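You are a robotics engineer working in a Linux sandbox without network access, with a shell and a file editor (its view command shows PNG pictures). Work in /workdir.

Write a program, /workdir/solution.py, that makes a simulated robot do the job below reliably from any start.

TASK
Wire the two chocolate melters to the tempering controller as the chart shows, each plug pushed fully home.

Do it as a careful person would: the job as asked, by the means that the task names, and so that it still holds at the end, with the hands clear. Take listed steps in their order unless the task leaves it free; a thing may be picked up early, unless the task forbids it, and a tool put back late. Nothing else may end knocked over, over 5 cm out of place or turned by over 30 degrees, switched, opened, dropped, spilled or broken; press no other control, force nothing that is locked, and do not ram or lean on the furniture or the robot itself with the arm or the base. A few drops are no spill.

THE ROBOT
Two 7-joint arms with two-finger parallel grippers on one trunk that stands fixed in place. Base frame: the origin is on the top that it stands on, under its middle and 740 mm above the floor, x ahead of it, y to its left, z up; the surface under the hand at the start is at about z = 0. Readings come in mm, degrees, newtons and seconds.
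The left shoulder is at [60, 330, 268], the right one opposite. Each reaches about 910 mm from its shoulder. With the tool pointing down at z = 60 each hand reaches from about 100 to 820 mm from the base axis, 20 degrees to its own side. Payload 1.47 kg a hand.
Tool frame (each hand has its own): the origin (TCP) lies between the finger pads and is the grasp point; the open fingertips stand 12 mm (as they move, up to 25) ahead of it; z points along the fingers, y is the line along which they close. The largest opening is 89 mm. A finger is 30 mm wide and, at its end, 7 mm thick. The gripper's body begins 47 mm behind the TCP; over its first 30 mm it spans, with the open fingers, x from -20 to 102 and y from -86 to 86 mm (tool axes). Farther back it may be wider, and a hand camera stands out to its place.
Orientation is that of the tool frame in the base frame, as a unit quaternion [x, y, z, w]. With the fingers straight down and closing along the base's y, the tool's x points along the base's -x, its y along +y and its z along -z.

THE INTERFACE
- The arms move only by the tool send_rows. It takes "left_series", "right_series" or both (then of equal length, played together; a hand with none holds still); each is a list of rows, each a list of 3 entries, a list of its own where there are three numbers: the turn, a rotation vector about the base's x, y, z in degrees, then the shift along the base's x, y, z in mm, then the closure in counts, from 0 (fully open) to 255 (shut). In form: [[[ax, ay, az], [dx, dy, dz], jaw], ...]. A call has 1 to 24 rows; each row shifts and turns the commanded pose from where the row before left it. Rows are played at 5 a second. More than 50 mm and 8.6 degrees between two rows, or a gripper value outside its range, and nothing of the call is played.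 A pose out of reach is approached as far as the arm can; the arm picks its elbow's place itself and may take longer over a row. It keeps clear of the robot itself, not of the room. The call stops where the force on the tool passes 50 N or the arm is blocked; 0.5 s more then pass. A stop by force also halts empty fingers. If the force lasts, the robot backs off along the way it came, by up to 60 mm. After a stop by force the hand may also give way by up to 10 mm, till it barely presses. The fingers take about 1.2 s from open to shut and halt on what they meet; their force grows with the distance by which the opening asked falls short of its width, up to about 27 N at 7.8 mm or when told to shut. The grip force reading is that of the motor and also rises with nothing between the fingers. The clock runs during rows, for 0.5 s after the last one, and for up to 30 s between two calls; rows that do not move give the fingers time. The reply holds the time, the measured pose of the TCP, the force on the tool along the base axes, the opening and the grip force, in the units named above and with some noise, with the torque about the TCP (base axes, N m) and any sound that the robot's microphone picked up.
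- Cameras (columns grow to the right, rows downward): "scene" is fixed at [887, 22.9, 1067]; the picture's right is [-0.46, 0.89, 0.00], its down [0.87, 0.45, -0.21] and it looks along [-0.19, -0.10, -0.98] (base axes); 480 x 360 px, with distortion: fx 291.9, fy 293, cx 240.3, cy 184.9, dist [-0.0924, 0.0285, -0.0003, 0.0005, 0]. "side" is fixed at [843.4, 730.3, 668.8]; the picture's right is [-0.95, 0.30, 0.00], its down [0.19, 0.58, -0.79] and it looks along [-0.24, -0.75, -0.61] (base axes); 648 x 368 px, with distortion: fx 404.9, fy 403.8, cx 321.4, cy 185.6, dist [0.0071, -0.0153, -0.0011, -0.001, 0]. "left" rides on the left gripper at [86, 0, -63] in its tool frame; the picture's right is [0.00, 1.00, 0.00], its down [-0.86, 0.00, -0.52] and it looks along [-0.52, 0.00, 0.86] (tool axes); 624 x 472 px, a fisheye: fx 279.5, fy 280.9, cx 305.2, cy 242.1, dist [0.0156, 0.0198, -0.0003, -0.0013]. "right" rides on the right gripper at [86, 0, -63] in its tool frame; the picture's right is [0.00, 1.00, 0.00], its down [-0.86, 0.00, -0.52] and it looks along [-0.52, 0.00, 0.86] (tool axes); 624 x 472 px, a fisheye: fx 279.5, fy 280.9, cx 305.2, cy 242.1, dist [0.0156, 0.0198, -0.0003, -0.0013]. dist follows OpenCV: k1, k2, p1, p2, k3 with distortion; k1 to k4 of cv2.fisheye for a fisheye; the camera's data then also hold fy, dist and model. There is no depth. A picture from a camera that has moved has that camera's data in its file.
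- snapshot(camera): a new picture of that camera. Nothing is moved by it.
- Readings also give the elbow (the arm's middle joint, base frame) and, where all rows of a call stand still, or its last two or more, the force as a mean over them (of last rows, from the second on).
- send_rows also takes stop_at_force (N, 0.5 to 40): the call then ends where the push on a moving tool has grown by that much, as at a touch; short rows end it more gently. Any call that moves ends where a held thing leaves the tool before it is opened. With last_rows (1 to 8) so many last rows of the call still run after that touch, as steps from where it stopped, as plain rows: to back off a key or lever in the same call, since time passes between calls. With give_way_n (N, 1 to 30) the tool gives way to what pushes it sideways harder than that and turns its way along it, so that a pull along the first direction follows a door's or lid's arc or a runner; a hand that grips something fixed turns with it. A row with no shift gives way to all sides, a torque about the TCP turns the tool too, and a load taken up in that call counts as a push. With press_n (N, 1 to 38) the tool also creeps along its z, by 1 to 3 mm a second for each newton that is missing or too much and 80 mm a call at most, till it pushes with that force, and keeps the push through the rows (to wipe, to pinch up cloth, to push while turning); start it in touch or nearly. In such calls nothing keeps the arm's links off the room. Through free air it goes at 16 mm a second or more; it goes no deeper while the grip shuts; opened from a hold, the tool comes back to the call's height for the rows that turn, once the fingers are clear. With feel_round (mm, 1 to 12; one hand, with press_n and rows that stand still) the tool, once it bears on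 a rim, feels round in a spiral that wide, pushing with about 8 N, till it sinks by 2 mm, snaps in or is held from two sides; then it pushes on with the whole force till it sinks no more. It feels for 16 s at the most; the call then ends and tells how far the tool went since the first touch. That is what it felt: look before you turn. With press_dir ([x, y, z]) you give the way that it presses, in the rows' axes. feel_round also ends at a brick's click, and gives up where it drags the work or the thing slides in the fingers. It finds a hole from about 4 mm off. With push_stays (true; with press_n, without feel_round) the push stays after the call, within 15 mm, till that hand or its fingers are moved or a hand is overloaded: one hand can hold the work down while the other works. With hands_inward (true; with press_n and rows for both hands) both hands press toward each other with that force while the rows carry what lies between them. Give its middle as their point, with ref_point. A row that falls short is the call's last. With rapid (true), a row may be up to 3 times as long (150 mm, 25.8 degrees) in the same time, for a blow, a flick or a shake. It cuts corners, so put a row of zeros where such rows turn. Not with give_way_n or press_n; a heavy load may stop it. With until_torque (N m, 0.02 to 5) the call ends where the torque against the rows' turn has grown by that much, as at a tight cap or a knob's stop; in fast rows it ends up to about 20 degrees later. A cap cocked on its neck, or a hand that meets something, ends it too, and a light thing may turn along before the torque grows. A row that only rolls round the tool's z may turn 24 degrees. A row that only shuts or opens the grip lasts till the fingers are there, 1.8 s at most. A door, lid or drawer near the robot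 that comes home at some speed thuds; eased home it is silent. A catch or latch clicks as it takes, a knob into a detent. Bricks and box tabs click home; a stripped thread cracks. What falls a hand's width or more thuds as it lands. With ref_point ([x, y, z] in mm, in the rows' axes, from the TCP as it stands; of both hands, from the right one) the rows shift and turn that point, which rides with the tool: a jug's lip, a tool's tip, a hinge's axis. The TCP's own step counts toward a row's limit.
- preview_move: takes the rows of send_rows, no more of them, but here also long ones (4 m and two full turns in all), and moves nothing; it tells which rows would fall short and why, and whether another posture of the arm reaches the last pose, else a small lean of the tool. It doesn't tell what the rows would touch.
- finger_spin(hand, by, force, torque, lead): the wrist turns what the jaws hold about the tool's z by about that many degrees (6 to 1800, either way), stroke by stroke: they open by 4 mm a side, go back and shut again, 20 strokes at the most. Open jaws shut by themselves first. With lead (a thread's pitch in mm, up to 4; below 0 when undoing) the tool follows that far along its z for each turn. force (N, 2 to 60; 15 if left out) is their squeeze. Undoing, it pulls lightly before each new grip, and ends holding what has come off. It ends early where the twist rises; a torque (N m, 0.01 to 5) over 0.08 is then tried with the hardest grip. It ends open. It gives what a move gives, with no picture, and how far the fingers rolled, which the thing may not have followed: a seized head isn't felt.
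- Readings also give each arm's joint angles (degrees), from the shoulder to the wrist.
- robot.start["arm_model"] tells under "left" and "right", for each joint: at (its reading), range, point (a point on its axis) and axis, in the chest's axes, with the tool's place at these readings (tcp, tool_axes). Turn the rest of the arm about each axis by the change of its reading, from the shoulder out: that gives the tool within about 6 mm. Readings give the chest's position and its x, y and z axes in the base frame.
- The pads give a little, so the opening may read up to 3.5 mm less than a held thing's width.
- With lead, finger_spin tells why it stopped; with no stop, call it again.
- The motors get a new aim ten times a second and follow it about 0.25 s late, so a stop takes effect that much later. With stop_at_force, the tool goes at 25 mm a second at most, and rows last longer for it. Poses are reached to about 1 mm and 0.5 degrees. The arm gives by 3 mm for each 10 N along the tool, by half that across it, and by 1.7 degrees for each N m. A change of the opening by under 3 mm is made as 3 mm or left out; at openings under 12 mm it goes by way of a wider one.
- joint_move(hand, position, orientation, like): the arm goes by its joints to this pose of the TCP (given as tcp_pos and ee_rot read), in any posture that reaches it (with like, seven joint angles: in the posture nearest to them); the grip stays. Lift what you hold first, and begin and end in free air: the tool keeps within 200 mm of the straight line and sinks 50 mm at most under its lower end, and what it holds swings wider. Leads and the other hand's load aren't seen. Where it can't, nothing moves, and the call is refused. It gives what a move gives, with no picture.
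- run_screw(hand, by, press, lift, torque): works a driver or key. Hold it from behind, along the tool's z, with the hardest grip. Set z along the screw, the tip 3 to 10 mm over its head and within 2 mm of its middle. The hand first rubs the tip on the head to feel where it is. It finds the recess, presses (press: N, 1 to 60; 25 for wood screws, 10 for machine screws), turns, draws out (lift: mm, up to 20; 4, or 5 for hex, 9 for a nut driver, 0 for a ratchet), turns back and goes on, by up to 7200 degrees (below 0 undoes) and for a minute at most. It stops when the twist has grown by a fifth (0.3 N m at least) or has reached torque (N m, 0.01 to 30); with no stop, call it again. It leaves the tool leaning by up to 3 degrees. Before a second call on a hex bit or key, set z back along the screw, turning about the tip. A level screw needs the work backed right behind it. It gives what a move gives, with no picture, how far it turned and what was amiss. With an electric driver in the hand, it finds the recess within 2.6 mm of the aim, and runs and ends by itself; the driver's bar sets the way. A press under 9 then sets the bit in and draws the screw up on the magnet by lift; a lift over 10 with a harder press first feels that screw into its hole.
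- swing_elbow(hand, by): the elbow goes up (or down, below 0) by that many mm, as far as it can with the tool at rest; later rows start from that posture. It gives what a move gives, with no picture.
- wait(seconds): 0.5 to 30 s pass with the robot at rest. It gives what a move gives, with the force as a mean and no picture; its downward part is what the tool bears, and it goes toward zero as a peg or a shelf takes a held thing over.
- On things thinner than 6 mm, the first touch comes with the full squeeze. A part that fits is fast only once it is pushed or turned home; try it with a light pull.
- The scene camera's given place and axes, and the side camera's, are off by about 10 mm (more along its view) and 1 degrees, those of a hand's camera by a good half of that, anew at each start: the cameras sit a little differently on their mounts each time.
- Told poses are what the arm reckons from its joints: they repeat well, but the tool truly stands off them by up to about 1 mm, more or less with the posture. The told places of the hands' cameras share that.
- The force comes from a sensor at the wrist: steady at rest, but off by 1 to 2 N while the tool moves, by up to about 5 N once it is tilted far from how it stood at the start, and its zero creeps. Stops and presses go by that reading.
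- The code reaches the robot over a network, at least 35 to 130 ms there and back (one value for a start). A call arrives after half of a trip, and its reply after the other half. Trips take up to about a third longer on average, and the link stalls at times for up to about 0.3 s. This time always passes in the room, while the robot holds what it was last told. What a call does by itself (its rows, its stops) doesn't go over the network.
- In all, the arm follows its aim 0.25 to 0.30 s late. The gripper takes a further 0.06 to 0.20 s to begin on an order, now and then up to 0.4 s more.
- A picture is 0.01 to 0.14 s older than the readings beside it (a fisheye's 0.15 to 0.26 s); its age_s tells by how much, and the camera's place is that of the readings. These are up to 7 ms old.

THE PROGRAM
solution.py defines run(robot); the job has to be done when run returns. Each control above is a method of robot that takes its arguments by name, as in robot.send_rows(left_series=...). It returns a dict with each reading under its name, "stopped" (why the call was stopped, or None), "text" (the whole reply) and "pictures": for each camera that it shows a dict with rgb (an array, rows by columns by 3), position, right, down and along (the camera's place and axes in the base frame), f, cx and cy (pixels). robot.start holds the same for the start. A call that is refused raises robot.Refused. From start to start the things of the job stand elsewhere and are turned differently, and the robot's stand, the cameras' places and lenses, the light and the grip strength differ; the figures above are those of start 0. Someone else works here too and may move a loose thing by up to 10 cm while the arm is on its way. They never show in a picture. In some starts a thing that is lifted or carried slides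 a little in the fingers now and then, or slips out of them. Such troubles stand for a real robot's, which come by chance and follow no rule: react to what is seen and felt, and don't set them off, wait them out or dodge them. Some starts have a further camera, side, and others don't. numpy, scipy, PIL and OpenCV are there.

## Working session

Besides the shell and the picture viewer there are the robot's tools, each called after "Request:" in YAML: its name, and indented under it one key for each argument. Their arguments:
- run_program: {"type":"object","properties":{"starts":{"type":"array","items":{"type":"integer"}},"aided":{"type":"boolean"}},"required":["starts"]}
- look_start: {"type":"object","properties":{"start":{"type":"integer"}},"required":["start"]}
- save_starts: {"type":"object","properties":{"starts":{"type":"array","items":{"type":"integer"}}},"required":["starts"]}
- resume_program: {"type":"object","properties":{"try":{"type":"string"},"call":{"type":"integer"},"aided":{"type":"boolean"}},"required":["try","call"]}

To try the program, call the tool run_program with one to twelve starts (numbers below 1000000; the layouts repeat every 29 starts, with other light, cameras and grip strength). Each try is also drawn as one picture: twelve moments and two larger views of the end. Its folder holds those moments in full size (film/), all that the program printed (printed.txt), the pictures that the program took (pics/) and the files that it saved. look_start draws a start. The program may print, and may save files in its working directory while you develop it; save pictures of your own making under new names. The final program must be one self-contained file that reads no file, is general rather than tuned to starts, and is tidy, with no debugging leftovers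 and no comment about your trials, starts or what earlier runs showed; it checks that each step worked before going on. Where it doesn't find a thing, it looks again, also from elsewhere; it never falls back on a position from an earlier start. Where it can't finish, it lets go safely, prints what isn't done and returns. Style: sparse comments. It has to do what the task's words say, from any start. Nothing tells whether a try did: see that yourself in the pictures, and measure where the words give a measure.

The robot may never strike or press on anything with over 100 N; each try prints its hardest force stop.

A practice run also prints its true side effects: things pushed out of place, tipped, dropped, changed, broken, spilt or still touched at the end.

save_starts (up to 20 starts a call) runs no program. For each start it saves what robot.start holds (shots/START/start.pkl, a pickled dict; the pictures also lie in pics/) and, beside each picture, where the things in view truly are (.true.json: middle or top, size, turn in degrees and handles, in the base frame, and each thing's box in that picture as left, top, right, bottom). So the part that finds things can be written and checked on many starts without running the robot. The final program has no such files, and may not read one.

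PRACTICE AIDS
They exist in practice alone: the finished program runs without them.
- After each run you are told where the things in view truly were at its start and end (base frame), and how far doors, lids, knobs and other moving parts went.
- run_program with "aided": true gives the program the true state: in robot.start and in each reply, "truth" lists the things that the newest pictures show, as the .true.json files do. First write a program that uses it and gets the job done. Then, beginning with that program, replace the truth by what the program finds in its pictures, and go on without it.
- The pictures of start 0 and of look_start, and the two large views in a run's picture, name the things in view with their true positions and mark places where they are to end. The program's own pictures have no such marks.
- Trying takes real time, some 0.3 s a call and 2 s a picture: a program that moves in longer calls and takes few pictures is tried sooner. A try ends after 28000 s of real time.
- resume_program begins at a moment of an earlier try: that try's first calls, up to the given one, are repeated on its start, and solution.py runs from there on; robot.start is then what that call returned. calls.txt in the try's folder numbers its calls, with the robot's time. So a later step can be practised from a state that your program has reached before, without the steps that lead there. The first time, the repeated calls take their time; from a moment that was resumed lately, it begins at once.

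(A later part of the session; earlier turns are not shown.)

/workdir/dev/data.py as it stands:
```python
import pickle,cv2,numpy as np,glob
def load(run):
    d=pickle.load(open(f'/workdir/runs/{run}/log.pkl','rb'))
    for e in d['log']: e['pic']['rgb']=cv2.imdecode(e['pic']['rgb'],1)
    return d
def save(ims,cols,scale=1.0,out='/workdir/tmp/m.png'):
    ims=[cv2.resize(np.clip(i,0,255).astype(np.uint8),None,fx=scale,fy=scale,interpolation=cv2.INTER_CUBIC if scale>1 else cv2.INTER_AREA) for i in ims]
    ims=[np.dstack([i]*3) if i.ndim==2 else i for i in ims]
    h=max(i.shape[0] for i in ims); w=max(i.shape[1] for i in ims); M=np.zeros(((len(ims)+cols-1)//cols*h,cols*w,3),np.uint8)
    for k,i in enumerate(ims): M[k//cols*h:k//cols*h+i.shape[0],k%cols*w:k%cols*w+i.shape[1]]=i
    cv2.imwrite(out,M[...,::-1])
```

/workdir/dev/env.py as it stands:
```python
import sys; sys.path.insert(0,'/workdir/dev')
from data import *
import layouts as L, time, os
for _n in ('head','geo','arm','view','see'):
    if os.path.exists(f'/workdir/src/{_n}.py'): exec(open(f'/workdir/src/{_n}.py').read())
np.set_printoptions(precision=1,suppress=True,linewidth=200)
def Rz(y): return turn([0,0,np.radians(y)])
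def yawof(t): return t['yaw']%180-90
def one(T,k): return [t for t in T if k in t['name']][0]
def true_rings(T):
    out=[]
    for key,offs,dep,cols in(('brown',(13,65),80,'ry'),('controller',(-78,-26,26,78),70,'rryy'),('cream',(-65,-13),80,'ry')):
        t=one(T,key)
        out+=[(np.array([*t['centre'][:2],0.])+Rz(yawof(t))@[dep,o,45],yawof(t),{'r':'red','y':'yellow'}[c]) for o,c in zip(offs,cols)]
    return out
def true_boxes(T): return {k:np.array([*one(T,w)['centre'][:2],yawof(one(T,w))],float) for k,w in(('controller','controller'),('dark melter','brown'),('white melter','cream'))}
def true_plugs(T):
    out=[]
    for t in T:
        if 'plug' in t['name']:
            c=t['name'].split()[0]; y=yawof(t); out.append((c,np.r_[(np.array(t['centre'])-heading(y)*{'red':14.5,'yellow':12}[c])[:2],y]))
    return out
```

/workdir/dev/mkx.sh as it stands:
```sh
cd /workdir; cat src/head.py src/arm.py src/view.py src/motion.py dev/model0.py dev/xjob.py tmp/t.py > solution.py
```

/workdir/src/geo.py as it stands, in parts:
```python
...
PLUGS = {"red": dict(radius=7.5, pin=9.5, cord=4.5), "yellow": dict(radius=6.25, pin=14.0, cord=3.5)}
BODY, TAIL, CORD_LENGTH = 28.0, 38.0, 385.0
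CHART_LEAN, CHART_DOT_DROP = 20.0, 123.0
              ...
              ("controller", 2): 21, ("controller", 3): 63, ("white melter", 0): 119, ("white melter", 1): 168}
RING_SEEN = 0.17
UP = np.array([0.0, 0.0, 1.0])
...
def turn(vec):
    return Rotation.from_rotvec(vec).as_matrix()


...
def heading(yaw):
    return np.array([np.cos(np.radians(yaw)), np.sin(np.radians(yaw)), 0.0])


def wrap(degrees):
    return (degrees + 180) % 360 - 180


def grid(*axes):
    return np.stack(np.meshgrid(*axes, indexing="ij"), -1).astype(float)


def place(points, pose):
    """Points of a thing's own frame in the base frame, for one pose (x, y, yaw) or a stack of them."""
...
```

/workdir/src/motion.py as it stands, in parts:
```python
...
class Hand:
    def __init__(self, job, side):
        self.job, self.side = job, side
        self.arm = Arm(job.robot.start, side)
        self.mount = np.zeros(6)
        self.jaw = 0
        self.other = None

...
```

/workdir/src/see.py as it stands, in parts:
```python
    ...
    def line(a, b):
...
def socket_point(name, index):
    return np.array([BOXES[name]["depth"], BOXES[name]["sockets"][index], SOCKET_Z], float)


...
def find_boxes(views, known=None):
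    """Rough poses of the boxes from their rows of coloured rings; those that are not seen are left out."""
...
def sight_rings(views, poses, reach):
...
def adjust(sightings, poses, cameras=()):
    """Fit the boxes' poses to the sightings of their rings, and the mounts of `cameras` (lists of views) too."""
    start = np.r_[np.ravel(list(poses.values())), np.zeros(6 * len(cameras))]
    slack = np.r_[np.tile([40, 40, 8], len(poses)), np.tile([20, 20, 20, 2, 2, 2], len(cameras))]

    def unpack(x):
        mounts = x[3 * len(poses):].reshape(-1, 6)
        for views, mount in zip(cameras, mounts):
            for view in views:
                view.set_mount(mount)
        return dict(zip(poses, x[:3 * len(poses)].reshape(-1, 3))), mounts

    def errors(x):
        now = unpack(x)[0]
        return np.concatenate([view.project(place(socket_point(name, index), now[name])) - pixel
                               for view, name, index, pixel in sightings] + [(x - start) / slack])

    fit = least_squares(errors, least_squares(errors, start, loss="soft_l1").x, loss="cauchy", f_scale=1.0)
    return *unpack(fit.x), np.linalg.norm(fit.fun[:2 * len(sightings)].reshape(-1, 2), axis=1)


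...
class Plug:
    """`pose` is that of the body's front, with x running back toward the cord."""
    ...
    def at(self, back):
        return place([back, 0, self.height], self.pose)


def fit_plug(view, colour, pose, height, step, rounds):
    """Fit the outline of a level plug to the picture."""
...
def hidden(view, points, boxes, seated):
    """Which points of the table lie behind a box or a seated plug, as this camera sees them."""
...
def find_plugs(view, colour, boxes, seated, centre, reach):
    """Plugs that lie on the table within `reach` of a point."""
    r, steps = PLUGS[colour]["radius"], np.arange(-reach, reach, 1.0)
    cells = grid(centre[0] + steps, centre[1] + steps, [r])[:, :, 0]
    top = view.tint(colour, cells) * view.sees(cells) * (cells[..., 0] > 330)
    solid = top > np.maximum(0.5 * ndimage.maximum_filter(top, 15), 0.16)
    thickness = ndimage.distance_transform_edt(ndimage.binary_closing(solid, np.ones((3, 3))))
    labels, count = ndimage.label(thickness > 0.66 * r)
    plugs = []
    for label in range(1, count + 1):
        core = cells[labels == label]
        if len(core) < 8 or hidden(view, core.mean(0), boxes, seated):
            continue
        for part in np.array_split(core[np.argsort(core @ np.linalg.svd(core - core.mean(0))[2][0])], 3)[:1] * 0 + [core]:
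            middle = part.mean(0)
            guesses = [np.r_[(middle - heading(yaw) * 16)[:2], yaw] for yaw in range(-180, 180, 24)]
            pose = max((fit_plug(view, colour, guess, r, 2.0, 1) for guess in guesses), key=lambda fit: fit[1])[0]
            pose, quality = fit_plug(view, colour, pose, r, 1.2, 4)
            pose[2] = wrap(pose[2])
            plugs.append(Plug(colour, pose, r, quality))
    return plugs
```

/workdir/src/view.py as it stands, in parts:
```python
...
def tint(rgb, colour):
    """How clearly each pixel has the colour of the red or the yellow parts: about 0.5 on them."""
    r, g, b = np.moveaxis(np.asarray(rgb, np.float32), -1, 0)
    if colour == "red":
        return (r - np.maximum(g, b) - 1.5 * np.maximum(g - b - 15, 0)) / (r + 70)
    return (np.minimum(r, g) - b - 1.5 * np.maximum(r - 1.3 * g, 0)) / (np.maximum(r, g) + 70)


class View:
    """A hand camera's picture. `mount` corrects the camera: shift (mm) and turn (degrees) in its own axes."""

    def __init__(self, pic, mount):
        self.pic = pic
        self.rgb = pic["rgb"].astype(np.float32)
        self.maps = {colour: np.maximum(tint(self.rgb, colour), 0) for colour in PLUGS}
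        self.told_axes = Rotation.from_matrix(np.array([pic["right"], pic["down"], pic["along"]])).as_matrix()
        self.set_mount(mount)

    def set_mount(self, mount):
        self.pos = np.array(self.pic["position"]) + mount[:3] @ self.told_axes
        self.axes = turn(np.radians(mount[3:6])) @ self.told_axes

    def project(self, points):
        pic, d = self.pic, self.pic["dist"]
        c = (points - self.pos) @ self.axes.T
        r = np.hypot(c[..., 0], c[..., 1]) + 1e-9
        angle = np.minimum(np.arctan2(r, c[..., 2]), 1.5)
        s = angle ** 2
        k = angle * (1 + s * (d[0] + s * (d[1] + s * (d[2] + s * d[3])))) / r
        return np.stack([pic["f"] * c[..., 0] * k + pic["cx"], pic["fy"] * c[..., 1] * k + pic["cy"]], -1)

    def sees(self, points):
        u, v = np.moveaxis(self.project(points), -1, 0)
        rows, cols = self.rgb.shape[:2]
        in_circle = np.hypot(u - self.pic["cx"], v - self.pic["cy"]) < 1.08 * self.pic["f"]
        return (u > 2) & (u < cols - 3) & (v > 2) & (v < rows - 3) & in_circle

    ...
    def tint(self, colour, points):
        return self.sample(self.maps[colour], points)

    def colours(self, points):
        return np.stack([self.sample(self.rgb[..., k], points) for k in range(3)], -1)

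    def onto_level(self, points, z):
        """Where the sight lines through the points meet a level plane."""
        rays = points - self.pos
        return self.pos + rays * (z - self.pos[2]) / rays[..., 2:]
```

```bash
cd /workdir && cat > tmp/c.py <<'E'
exec(open('/workdir/dev/env.py').read())
np.set_printoptions(precision=2)
M=pickle.load(open('/workdir/tmp/mounts.pkl','rb'))
for n in (28,20,25):
    d=load(f'011_start{n}'); T=d['T']; log=d['log']; B=true_boxes(T)
    for e in log: e['v']=View(e['pic'],M[n,e['side']])
    cams=[[e['v'] for e in log if e['side']==s and e['tag'] in('survey','cal','hover')] for s in('left','right')]
    S=sight_rings(cams[0]+cams[1],B,6); B2,mo,err=adjust(S,B,cams); print(n,{k[0]:B2[k]-B[k] for k in B},mo)
    for e in log[2:]:
        r=[(nm[0],i,e['v'].project(place(socket_point(nm,i),B2[nm]))-px) for v,nm,i,px in S if v is e['v']]
        print(e['side'],e['tag'],e['pos'],'age',e['pic'].get('age_s'),' '.join('%s%d(%.1f,%.1f)'%(a,b,*c) for a,b,c in r))
    print({k:v for k,v in e['pic'].items() if k!='rgb'})
E
python3 tmp/c.py
```

```text
28 {'c': array([-0.16, -1.05, -0.32]), 'd': array([-0.75, -1.1 , -0.04]), 'w': array([ 0.13, -0.58,  0.3 ])} [[  4.65   1.74  -2.26  -0.51   0.07   0.16]
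 [  1.59   1.06 -12.96   0.79  -0.14  -0.63]]
left survey [640.  269.6 249.9] age 0.193 c3(0.2,0.1) w0(0.2,0.2) w1(0.2,0.1)
right survey [ 639.9 -270.1  250.2] age 0.217 c0(-0.2,-0.2) d0(0.3,-0.1) d1(0.1,-0.1)
left cal [620.2 104.6 229.9] age 0.2 c0(0.2,0.1) c1(0.3,0.1) c2(0.4,0.0) c3(0.4,-0.1) w0(0.2,-0.1) w1(0.2,-0.1)
left cal [580.  184.5 150.3] age 0.185 c0(-0.4,-0.0) c1(-0.2,0.1) c2(-0.1,0.1) c3(0.1,0.2) w0(0.0,0.5) w1(0.2,0.5)
left cal [579.6  53.1 150.3] age 0.174 c0(0.2,-0.3) c1(0.1,-0.2) c2(0.0,-0.2) c3(-0.1,-0.2) w0(-0.4,-0.0) w1(-0.5,0.1)
left cal [560.  102.8 100. ] age 0.186 c0(-0.3,0.1) c1(-0.2,0.1) c2(-0.2,0.1) c3(0.2,0.2) w0(-0.2,0.1) w1(-0.1,0.1)
left hover [636.2 196.5 109.7] age 0.196 c1(0.0,0.0) c2(0.1,0.0) c3(0.2,-0.0) w0(-0.1,-0.0) w1(-0.0,-0.1)
left hover [669.8 341.1 110.2] age 0.199 c3(-0.4,-0.1) w0(-0.5,-0.1) w1(-0.4,-0.2)
left hover [584.8 -24.7 110.1] age 0.2 c0(0.2,-0.4) c2(0.2,-0.4) c3(0.1,-0.4) d1(-0.0,0.0)
right cal [ 620.5 -156.4  229.1] age 0.193 c0(-0.0,0.0) c1(-0.4,0.0) c2(-0.7,0.1) c3(-0.8,0.2) d0(0.9,-0.1) d1(0.6,0.0)
right cal [ 579.6 -236.4  150.4] age 0.218 c0(-0.2,1.0) c1(-0.3,0.9) c2(-0.3,0.8) c3(-0.1,0.6) d0(0.5,1.0) d1(0.2,1.2)
right cal [ 580.  -106.7  149.8] age 0.211 c0(-0.1,0.2) c1(-0.9,-0.0) c2(-1.9,-0.4) c3(-2.7,-0.8) d0(0.9,0.1) d1(0.7,0.4)
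right cal [ 560.1 -157.6  100.1] age 0.2 c0(-0.0,0.1) c1(0.2,0.2) c2(0.1,0.3) c3(0.1,0.5) d0(-0.7,-0.2) d1(-0.4,0.1)
right hover [ 630.9 -219.   110.2] age 0.224 c1(0.4,-0.2) c2(0.3,-0.1) c3(0.3,-0.0) d0(-0.2,-0.5) d1(0.1,-0.4)
right hover [625.7 -68.9 110.3] age 0.198 c0(-0.0,-0.5) c1(0.1,-0.5) c2(0.2,-0.4) d0(-0.6,-0.4) w0(0.2,-0.1) w1(0.3,0.0)
right hover [ 714.8 -261.6  110. ] age 0.214 c0(0.1,-0.4) d1(0.0,-0.8)
{'position': array([ 774.6, -200.7,  171.4]), 'right': array([ 0.72, -0.7 ,  0.  ]), 'down': array([-0.6 , -0.61,  0.52]), 'along': array([-0.36, -0.37, -0.85]), 'f': 279.5, 'cx': 305.2, 'cy': 242.1, 'fy': 280.9, 'dist': array([ 0.02,  0.02, -0.  , -0.  ]), 'model': 'fisheye', 'age_s': 0.214}
20 {'c': array([-0.27, -0.64, -0.22]), 'd': array([ 0.14, -1.03, -0.3 ]), 'w': array([-0.32, -1.13, -0.06])} [[-0.99 -3.86 -8.6  -0.32 -0.29  0.19]
 [ 1.07 -3.42 -4.02  0.94  0.71  0.05]]
left survey [639.8 269.9 250.1] age 0.197 c2(-0.3,0.2) c3(-0.3,0.2) w0(-0.4,0.4) w1(-0.5,0.4)
right survey [ 639.9 -269.8  250.1] age 0.209 c0(0.1,-0.2) c1(0.1,-0.2) c2(-0.0,-0.1) d0(0.3,-0.4) d1(0.4,-0.4)
left cal [685.  109.  229.8] age 0.199 c0(0.1,-0.3) c1(0.1,-0.3) c2(0.1,-0.3) c3(0.1,-0.5) w0(-0.0,-0.4) w1(0.0,-0.3)
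left cal [644.8 188.7 150.1] age 0.201 c0(0.3,0.1) c1(0.3,0.1) c2(0.4,0.1) c3(0.6,0.2) w0(0.4,0.3) w1(0.4,0.4)
left cal [645.   59.5 149.7] age 0.223 c0(0.0,-0.2) c1(-0.4,-0.1) c2(-0.6,-0.1) c3(-0.7,-0.2) w0(-0.7,-0.2) w1(-0.6,-0.4)
left cal [624.8 109.4  99.7] age 0.211 c0(0.5,0.3) c1(0.4,0.3) c2(0.3,0.2) c3(0.4,0.1) w0(0.1,-0.1)
left hover [698.5 322.8 110. ] age 0.196 c3(-0.1,-0.1) w0(-0.2,0.0) w1(-0.3,-0.0)
right cal [ 685.  -151.   229.9] age 0.227 c0(0.0,0.2) c1(0.1,0.1) c2(0.1,0.1) c3(0.1,0.2) d0(-0.1,-0.0) d1(0.1,0.0)
right cal [ 644.9 -231.1  150.1] age 0.229 c0(0.4,0.1) c1(0.4,0.2) c2(0.3,0.2) c3(0.3,0.2) d0(0.3,-0.2) d1(0.6,-0.2)
right cal [ 645.2 -102.   149.7] age 0.228 c0(-0.5,-0.3) c1(-0.5,-0.3) c2(-0.5,-0.2) c3(-0.4,-0.2)
right cal [ 625.  -150.7   99.7] age 0.204 c0(0.1,0.1) c1(0.2,0.2) c2(0.2,0.2) c3(0.3,0.2) d0(-0.7,-0.0) d1(-0.5,-0.0) w0(0.2,0.3)
right hover [ 676.8 -207.1  110.1] age 0.2 c1(0.1,0.2) c2(-0.1,0.1) c3(-0.1,0.1) d0(0.1,0.0) d1(0.3,0.1) w0(-0.2,0.1)
right hover [678.  -56.8 109.8] age 0.214 c0(-0.4,0.2) c1(-0.3,0.2) c2(-0.0,0.2) d0(-0.6,0.1) d1(-0.6,0.1) w0(0.0,0.3) w1(0.1,0.4)
right hover [ 657.5 -419.9  110.3] age 0.206 c0(-0.1,-0.7) d0(0.0,-1.0) d1(0.0,-1.0)
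{'position': array([ 744.3, -418.6,  172. ]), 'right': array([ 0.02, -1.  ,  0.  ]), 'down': array([-0.86, -0.01,  0.52]), 'along': array([-0.52, -0.01, -0.86]), 'f': 279.5, 'cx': 305.2, 'cy': 242.1, 'fy': 280.9, 'dist': array([ 0.02,  0.02, -0.  , -0.  ]), 'model': 'fisheye', 'age_s': 0.206}
25 {'c': array([0.51, 0.12, 0.08]), 'd': array([ 0.56, -0.03, -0.42]), 'w': array([-0.17,  0.03,  0.68])} [[ 4.09  2.24 -7.75  0.61 -0.39  0.26]
 [-7.68  0.66 -3.42 -0.46  0.03  0.44]]
left survey [639.7 269.8 249.7] age 0.219 c1(0.1,0.0) c2(0.1,0.1) c3(0.2,0.0) w0(0.3,-0.0) w1(0.2,0.0)
right survey [ 639.6 -270.3  249.9] age 0.246 d0(0.1,0.1) d1(0.1,0.1)
left cal [629.9 205.  230.3] age 0.244 c0(0.2,0.0) c1(0.1,0.0) c2(0.1,-0.0) c3(0.1,-0.0) w0(-0.0,-0.1) w1(-0.2,-0.1)
left cal [589.9 284.6 150.1] age 0.212 c0(0.4,0.1) c1(-0.0,0.1) c2(-0.0,0.1) c3(-0.0,0.1) w0(0.0,0.1) w1(-0.2,-0.1)
left cal [589.8 154.8 149.8] age 0.214 c0(-0.0,-0.1) c1(-0.1,-0.1) c2(0.0,-0.1) c3(0.0,-0.2) w0(0.0,-0.1) w1(0.0,-0.1)
left cal [570.2 205.2 100.2] age 0.235 c0(0.2,0.3) c1(0.3,0.3) c2(0.0,0.3) c3(0.3,0.3) d1(0.1,0.3) w0(0.0,0.0)
left hover [588.8 154.4 109.9] age 0.216 c0(-0.2,0.0) c1(-0.4,0.0) c3(-0.3,-0.0) d0(-0.4,-0.1) d1(-0.3,-0.1) w0(-0.4,0.0)
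left hover [599.  336.5 110.1] age 0.214 c0(-0.0,-0.1) c1(0.0,-0.1) c2(0.1,-0.1) c3(0.2,-0.1) w1(0.2,-0.1)
left hover [593.8 485.1 110. ] age 0.228 c3(-0.3,-0.1) w0(-0.2,-0.1) w1(-0.2,-0.0)
right cal [630.4 -54.7 230. ] age 0.226 c0(0.1,-0.0) c1(0.1,0.1) c2(0.1,0.1) c3(0.2,0.0) d0(-0.1,-0.0) d1(0.1,0.1)
right cal [ 590.2 -135.   150.4] age 0.237 c0(-0.1,-0.1) c1(-0.0,-0.1) c2(0.0,-0.1) d0(-0.2,-0.1) d1(-0.1,-0.2)
right cal [589.7  -5.  149.5] age 0.218 c0(-0.0,0.0) c1(-0.1,-0.0) c2(-0.2,-0.1) c3(-0.2,-0.2) d0(0.2,0.0) d1(0.2,0.1)
right cal [570.1 -55.1  99.6] age 0.213 c0(0.1,0.2) c1(0.3,0.1) c2(0.3,0.1) c3(0.3,0.0) d0(-0.0,0.2) d1(0.1,0.0) w0(0.3,0.1)
right hover [560.6   6.7 109.8] age 0.228 c0(-0.1,-0.0) c1(-0.2,0.1) c3(-0.0,0.1) d0(-0.2,-0.0) w0(-0.0,0.0) w1(0.0,0.1)
right hover [ 747.2 -177.2  110.2] age 0.22 c0(-0.1,0.1) d0(0.1,0.2) d1(0.1,0.0)
right hover [655.8 -59.  110.2] age 0.224 c0(-0.1,-0.0) c1(-0.2,-0.2) c2(-0.3,-0.2) c3(-0.3,-0.2) d0(-0.0,-0.1) d1(-0.1,-0.2)
{'position': array([724.1,  -6.4, 172.3]), 'right': array([ 0.61, -0.79,  0.  ]), 'down': array([-0.68, -0.53,  0.51]), 'along': array([-0.41, -0.32, -0.86]), 'f': 279.5, 'cx': 305.2, 'cy': 242.1, 'fy': 280.9, 'dist': array([ 0.02,  0.02, -0.  , -0.  ]), 'model': 'fisheye', 'age_s': 0.224}
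```

```bash
cd /workdir && python3 - <<'E'
s=open('src/view.py').read()
s=s.replace('''`mount` corrects the camera: shift (mm) and turn (degrees) in its own axes."""''','''`mount` corrects the camera: shift (mm), turn (degrees) and zoom (%)."""''')
s=s.replace('''        self.axes = turn(np.radians(mount[3:6])) @ self.told_axes
''','''        self.axes = turn(np.radians(mount[3:6])) @ self.told_axes
        self.zoom = 1 + mount[6] / 100
''').replace("k = angle * (1 + s * (d[0] + s * (d[1] + s * (d[2] + s * d[3])))) / r","k = self.zoom * angle * (1 + s * (d[0] + s * (d[1] + s * (d[2] + s * d[3])))) / r")
open('src/view.py','w').write(s)
s=open('src/see.py').read()
s=s.replace("np.zeros(6 * len(cameras))","np.zeros(7 * len(cameras))").replace("[20, 20, 20, 2, 2, 2]","[20, 20, 20, 2, 2, 2, 3]").replace("reshape(-1, 6)","reshape(-1, 7)")
open('src/see.py','w').write(s)
s=open('src/motion.py').read().replace("np.zeros(6)","np.zeros(7)"); open('src/motion.py','w').write(s)
E
cat > tmp/c.py <<'E'
exec(open('/workdir/dev/env.py').read())
np.set_printoptions(precision=2)
M={}
for n in (3,20,21,25,28):
    d=load(f'011_start{n}'); T=d['T']; log=d['log']; TB=true_boxes(T)
    for e in log: e['v']=View(e['pic'],np.zeros(7))
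    B=find_boxes([e['v'] for e in log[2:4]])
    cams=[[e['v'] for e in log if e['side']==s and e['tag'] in('survey','cal')] for s in('left','right')]
    for reach in (20,6):
        S=sight_rings(cams[0]+cams[1],B,reach); B,mo,err=adjust(S,B,cams)
    print(n,len(S),{k[0]:B[k]-TB[k] for k in B},mo.round(1).tolist(),np.percentile(err,[50,90,100]).round(2).tolist())
    M[n,'left'],M[n,'right']=mo
pickle.dump(M,open('/workdir/tmp/mounts.pkl','wb'))
E
python3 tmp/c.py
```

```text
3 43 {'c': array([ 0.32,  0.79, -0.32]), 'd': array([0.9 , 0.81, 0.55]), 'w': array([-0.37, -0.22,  0.21])} [[8.0, -0.1, -4.8, 0.0, -0.9, -0.3, 0.1], [5.0, 5.9, 2.6, -0.0, -0.2, 0.0, 0.1]] [0.2, 0.31, 0.4]
20 55 {'c': array([-0.53, -0.77, -0.07]), 'd': array([ 0.72, -1.44, -0.04]), 'w': array([-0.84, -1.04, -0.05])} [[-1.2, -3.8, -9.4, -0.3, -0.3, 0.2, 0.3], [0.2, -3.4, -3.7, 0.9, 0.5, 0.2, -0.3]] [0.33, 0.53, 0.75]
21 56 {'c': array([0.74, 0.31, 0.38]), 'd': array([0.11, 0.22, 0.4 ]), 'w': array([ 0.59,  0.17, -0.12])} [[3.4, -11.2, -2.2, 0.5, -0.2, 0.0, -0.0], [-7.5, -2.4, -4.1, 0.0, 0.4, 0.6, -0.1]] [0.16, 0.32, 0.4]
25 55 {'c': array([0.47, 0.26, 0.05]), 'd': array([ 0.48,  0.06, -0.45]), 'w': array([-0.05,  0.23,  0.6 ])} [[3.9, 2.4, -7.6, 0.6, -0.4, 0.2, -0.1], [-7.6, 0.6, -4.2, -0.4, 0.1, 0.4, 0.3]] [0.12, 0.25, 0.39]
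28 55 {'c': array([-0.09, -0.98, -0.29]), 'd': array([-0.63, -1.64, -0.09]), 'w': array([-0.04, -0.36,  0.36])} [[4.1, 1.8, -2.7, -0.5, 0.0, 0.2, 0.1], [0.8, 1.6, -11.7, 0.6, -0.4, -0.6, -1.4]] [0.29, 0.73, 1.35]
```

```bash
cd /workdir && python3 - <<'E'
s=open('src/view.py').read()
s=s.replace('''shift (mm), turn (degrees) and zoom (%)."""''','''shift (mm) and turn (degrees) in its own axes."""''').replace('''        self.zoom = 1 + mount[6] / 100
''','').replace("self.zoom * ","")
open('src/view.py','w').write(s)
s=open('src/see.py').read()
s=s.replace("np.zeros(7 * len(cameras))","np.zeros(6 * len(cameras))").replace("[20, 20, 20, 2, 2, 2, 3]","[20, 20, 20, 2, 2, 2]").replace("reshape(-1, 7)","reshape(-1, 6)")
i=s.index('    labels, count = ndimage.label(thickness')
s=s[:i]+'''    thickness = ndimage.gaussian_filter(thickness, 1.0) * ~hidden(view, cells, boxes, seated)
    plugs = []
    while thickness.max() > 0.6 * r:
        middle = cells[np.unravel_index(thickness.argmax(), thickness.shape)]
        thickness[np.linalg.norm(cells - middle, axis=-1) < 11] = 0
        guesses = [np.r_[(middle - heading(yaw) * 14)[:2], yaw] for yaw in range(-180, 180, 24)]
        pose = max((fit_plug(view, colour, guess, r, 2.4, 1) for guess in guesses), key=lambda fit: fit[1])[0]
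        pose, contrast = fit_plug(view, colour, pose, r, 1.4, 4)
        plug = Plug(colour, np.r_[pose[:2], wrap(pose[2])], r)
        plug.quality = contrast / max(0.25, np.median(view.tint(colour, plug.at(np.arange(4, BODY, 2)))))
        if plug.quality > PLUG_SEEN and view.sees(plug.at(np.array([-8, TAIL + 8]))).all():
            plugs.append(plug)
            thickness[plug.distance(cells) < r + 1] = 0
    return distinct(plugs)


def distinct(plugs, merit=lambda plug: plug.quality):
    kept = []
    for plug in sorted(plugs, key=merit, reverse=True):
        if all(other.distance(plug.at(BODY / 2)) > 7 for other in kept):
            kept.append(plug)
    return kept


def trace_cord(view, plug, length):
    """Beam search along a cord from its plug. Yields the length so far, and the cost and path of each try."""
    ends = view.onto_level(plug.at(np.array([TAIL - 6, TAIL])), CORD_Z)
    paths, yaws = ends[None, 1:], np.arctan2(*(ends[1] - ends[0])[1::-1])[None]
    costs, bends = np.zeros(1), np.zeros(1)
    turns = np.radians([-30, -20, -12, -6, 0, 6, 12, 20, 30])
    for done in range(6, length, 6):
        old, bend = np.repeat(np.arange(len(costs)), len(turns)), np.tile(turns, len(costs))
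        yaws = yaws[old] + bend
        step = 6 * np.c_[np.cos(yaws), np.sin(yaws), 0 * yaws]
        points = paths[old, -1] + step
        colour = (view.tint(plug.colour, points) + view.tint(plug.colour, points - step / 2)) / 2
        miss = np.where(view.sees(points), np.clip(1 - colour / 0.33, 0, 1) ** 2, 0.5)
        costs = costs[old] + miss + 2.0 * bend ** 2 + 1.0 * (bend - bends[old]) ** 2
        order = np.argsort(costs)
        keys = np.rint(np.c_[points[:, :2] / 1.5, yaws / 0.15])[order] @ [1e7, 1e3, 1]
        keep = order[np.sort(np.unique(keys, return_index=True)[1])[:500]]
        paths = np.concatenate([paths[old[keep]], points[keep, None]], 1)
        yaws, bends, costs = yaws[keep], bend[keep], costs[keep]
        yield done, costs, paths


def link_costs(view, plug, others):
    """How poorly the picture shows a cord of the right length from a plug to each of the others."""
    tails = [view.onto_level(other.at(np.array([TAIL + 6, TAIL])), CORD_Z) for other in others]
    best = np.full(len(others), NO_LINK)
    for done, costs, paths in trace_cord(view, plug, int(CORD_LENGTH) + 60):
        for k, tail in enumerate(tails):
            astray = (np.linalg.norm(paths[:, -2:] - tail, axis=-1) ** 2).mean(1) / 25
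            best[k] = min(best[k], (costs + astray).min() + ((done - CORD_LENGTH) / 22) ** 2)
    return best
'''
s=s.replace('''        return place([back, 0, self.height], self.pose)
''','''        return place(np.multiply.outer(back, [1.0, 0, 0]) + self.height * UP, self.pose)

    def distance(self, points):
        """From the plug's axis, seen from above."""
        x, y, _ = np.moveaxis(place(points - self.at(0), [0, 0, -self.pose[2]]), -1, 0)
        return np.hypot(x - np.clip(x, 0, TAIL - 8), y)
''')
open('src/see.py','w').write(s)
s=open('src/motion.py').read().replace("np.zeros(7)","np.zeros(6)"); open('src/motion.py','w').write(s)
s=open('src/geo.py').read().replace("RING_SEEN = 0.17","RING_SEEN, PLUG_SEEN, NO_LINK = 0.17, 0.4, 30.0").replace("BODY, TAIL, CORD_LENGTH = 28.0, 38.0, 385.0","BODY, TAIL, CORD_LENGTH, CORD_Z = 28.0, 38.0, 385.0, 3.0"); open('src/geo.py','w').write(s)
E
cat > tmp/c.py <<'E'
exec(open('/workdir/dev/env.py').read())
M=pickle.load(open('/workdir/tmp/mounts.pkl','rb')); ims=[]
for n in (3,20,21,25,28):
    d=load(f'011_start{n}'); T=d['T']; B=true_boxes(T); TP=true_plugs(T)
    for e in d['log'][2:]:
        if e['pos'][2]<200: continue
        v=View(e['pic'],M[n,e['side']][:6]); t0=time.time(); out=[]
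        for col in PLUGS:
            P=find_plugs(v,col,B,set(),e['pos'],330)
            for p in P:
                tp=min((q for c,q in TP if c==col),key=lambda q:np.linalg.norm(q[:2]-p.pose[:2]))
                out.append('%s%.2f%s'%(col[0],p.quality,'' if np.linalg.norm(tp[:2]-p.pose[:2])<5 else '!!'))
            if e['tag']=='survey' or n==28:
                Q=sorted([Plug(col,q,PLUGS[col]['radius']) for c,q in TP if c==col],key=lambda p:p.pose[1])
                out.append(str(np.array([link_costs(v,p,Q) for p in Q]).round(0).astype(int).tolist()))
        print(n,e['side'][0],e['tag'],'%.1fs'%(time.time()-t0),*out)
E
python3 tmp/c.py
```

```text
3 l survey 2.3s r0.72 [[30, 30, 30, 30], [30, 30, 30, 30], [30, 30, 30, 13], [30, 30, 30, 30]] y0.80 y0.71 y0.70 [[30, 30, 30, 30], [30, 30, 30, 30], [30, 30, 30, 2], [30, 30, 2, 30]]
3 r survey 3.0s r0.99 r0.87 r0.77 r0.75 [[30, 2, 30, 30], [2, 30, 30, 30], [30, 30, 30, 2], [30, 30, 2, 30]] y0.88 [[30, 30, 30, 30], [30, 30, 30, 30], [30, 30, 30, 30], [30, 30, 30, 30]]
3 r cal 1.5s r0.97 r0.84 r0.77 r0.72 r0.44!! r0.43!! r0.41!! y0.81 y0.65!!
20 l survey 2.3s r0.70 [[30, 30, 30, 30], [30, 30, 30, 30], [30, 30, 30, 30], [30, 30, 30, 30]] y0.74 y0.70 y0.67 y0.67 [[30, 30, 30, 30], [30, 30, 30, 30], [30, 30, 30, 30], [30, 30, 30, 30]]
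20 r survey 3.3s r0.84 r0.73 r0.71 r0.68 r0.44!! [[30, 4, 30, 30], [4, 30, 30, 30], [30, 30, 30, 30], [30, 30, 8, 30]] y0.84 [[30, 30, 30, 30], [20, 30, 30, 30], [30, 30, 30, 30], [30, 30, 30, 30]]
20 l cal 1.3s r0.68 r0.68 y0.76 y0.75 y0.71 y0.64
20 r cal 1.9s r0.75 r0.73 r0.65 r0.64 y0.84 y0.77 y0.57!!
21 l survey 1.8s [[30, 30, 30, 30], [30, 30, 30, 30], [30, 30, 30, 30], [30, 30, 30, 30]] y0.80 y0.70 y0.65 y0.64 [[30, 4, 11, 30], [4, 30, 30, 30], [11, 30, 30, 30], [30, 30, 30, 30]]
21 r survey 2.3s r1.06 r0.84 r0.83 r0.77 [[30, 30, 30, 30], [30, 30, 30, 30], [30, 30, 30, 2], [30, 30, 2, 30]] y0.85 y0.68!! [[30, 30, 30, 30], [14, 30, 30, 30], [30, 30, 30, 30], [30, 30, 30, 30]]
21 l cal 1.1s r0.83!! r0.68 r0.63 y0.88 y0.85 y0.76 y0.71
21 r cal 1.3s r0.95 r0.77 r0.77 r0.76 y0.87 y0.86
25 l survey 2.9s r0.73!! r0.72 r0.72 r0.71 [[30, 30, 30, 30], [30, 30, 30, 7], [30, 30, 30, 2], [30, 7, 2, 30]] y0.92 y0.87 y0.71 y0.64 [[30, 3, 30, 30], [3, 30, 30, 30], [30, 30, 30, 2], [30, 30, 2, 30]]
25 r survey 2.0s r0.94 r0.93 r0.89 [[30, 3, 30, 30], [30, 30, 30, 7], [30, 30, 30, 2], [30, 7, 2, 30]] y0.55!! [[30, 30, 30, 30], [30, 30, 30, 30], [30, 30, 30, 30], [30, 30, 30, 30]]
25 l cal 1.0s r0.76 r0.75 r0.71 y0.97 y0.94 y0.89 y0.65
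25 r cal 1.0s r0.97 r0.95 r0.83 r0.80 y0.96 y0.92 y0.59!!
28 l survey 1.9s [[30, 30, 30, 22], [30, 30, 30, 30], [30, 30, 30, 30], [30, 30, 30, 30]] y0.88 y0.71 y0.71 y0.71 [[30, 18, 30, 30], [17, 30, 30, 30], [30, 30, 30, 2], [30, 30, 3, 30]]
28 r survey 2.4s r1.20 r0.96 r0.95 r0.92!! r0.89 r0.68!! r0.53!! [[30, 30, 1, 4], [30, 30, 6, 2], [1, 7, 30, 30], [4, 3, 30, 30]] y0.74!! [[30, 10, 30, 30], [11, 30, 30, 30], [30, 30, 30, 30], [30, 30, 30, 30]]
28 l cal 2.4s r0.74 r0.72 r0.70 [[30, 30, 1, 4], [30, 30, 9, 2], [1, 8, 30, 30], [4, 2, 30, 30]] y0.99 y0.89 y0.83 y0.74 [[30, 8, 30, 30], [8, 30, 30, 30], [30, 30, 30, 7], [30, 30, 7, 30]]
28 r cal 2.0s r1.05 r1.04 r0.84 r0.80 r0.79!! [[30, 30, 1, 5], [30, 30, 6, 1], [1, 6, 30, 30], [5, 2, 30, 30]] y0.84!! y0.73 [[30, 7, 30, 30], [8, 30, 30, 30], [30, 30, 30, 30], [30, 30, 30, 30]]
```

```bash
cd /workdir && cat > tmp/cal.py <<'E'
exec(open('/workdir/dev/env.py').read())
M={}
for n in (3,20,21,25,28):
    d=load(f'011_start{n}'); T=d['T']; log=d['log']
    for e in log: e['v']=View(e['pic'],np.zeros(6))
    B=find_boxes([e['v'] for e in log[2:4]])
    cams=[[e['v'] for e in log if e['side']==s and e['tag'] in('survey','cal')] for s in('left','right')]
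    for reach in (20,6):
        S=sight_rings(cams[0]+cams[1],B,reach); B,mo,err=adjust(S,B,cams)
    M[n,'left'],M[n,'right']=mo
pickle.dump(M,open('/workdir/tmp/mounts.pkl','wb'))
E
python3 tmp/cal.py; cat > tmp/c.py <<'E'
exec(open('/workdir/dev/env.py').read())
M=pickle.load(open('/workdir/tmp/mounts.pkl','rb')); ims=[]
for n in (3,20,21,25,28):
    d=load(f'011_start{n}'); T=d['T']; B=true_boxes(T); TP=true_plugs(T)
    for e in d['log'][2:]:
        if e['pos'][2]<200: continue
        v=View(e['pic'],M[n,e['side']][:6])
        for col in PLUGS:
            for p in find_plugs(v,col,B,set(),e['pos'],330):
                tp=min((q for c,q in TP if c==col),key=lambda q:np.linalg.norm(q[:2]-p.pose[:2]))
                if np.linalg.norm(tp[:2]-p.pose[:2])>4:
                    s=np.arange(-50,50,1/3); c=p.at(14); im=v.colours(grid(c[0]+s,c[1]+s,[p.height])[:,:,0]).copy()
                    a,b=[((p.at(k)-c)[1::-1]*3+150).astype(int) for k in(0,38)]; cv2.line(im,tuple(a),tuple(b),(0,255,0),1); cv2.circle(im,tuple(a),3,(0,255,0),1)
                    cv2.putText(im,'%d q%.2f d%d e%d'%(n,p.quality,np.linalg.norm(c-v.pos),np.linalg.norm(tp[:2]-p.pose[:2])),(3,15),0,.5,(255,255,255)); ims.append(im)
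save(ims,6)
E
rm -f tmp/m.png; python3 tmp/c.py
```

```text
(no output)
```

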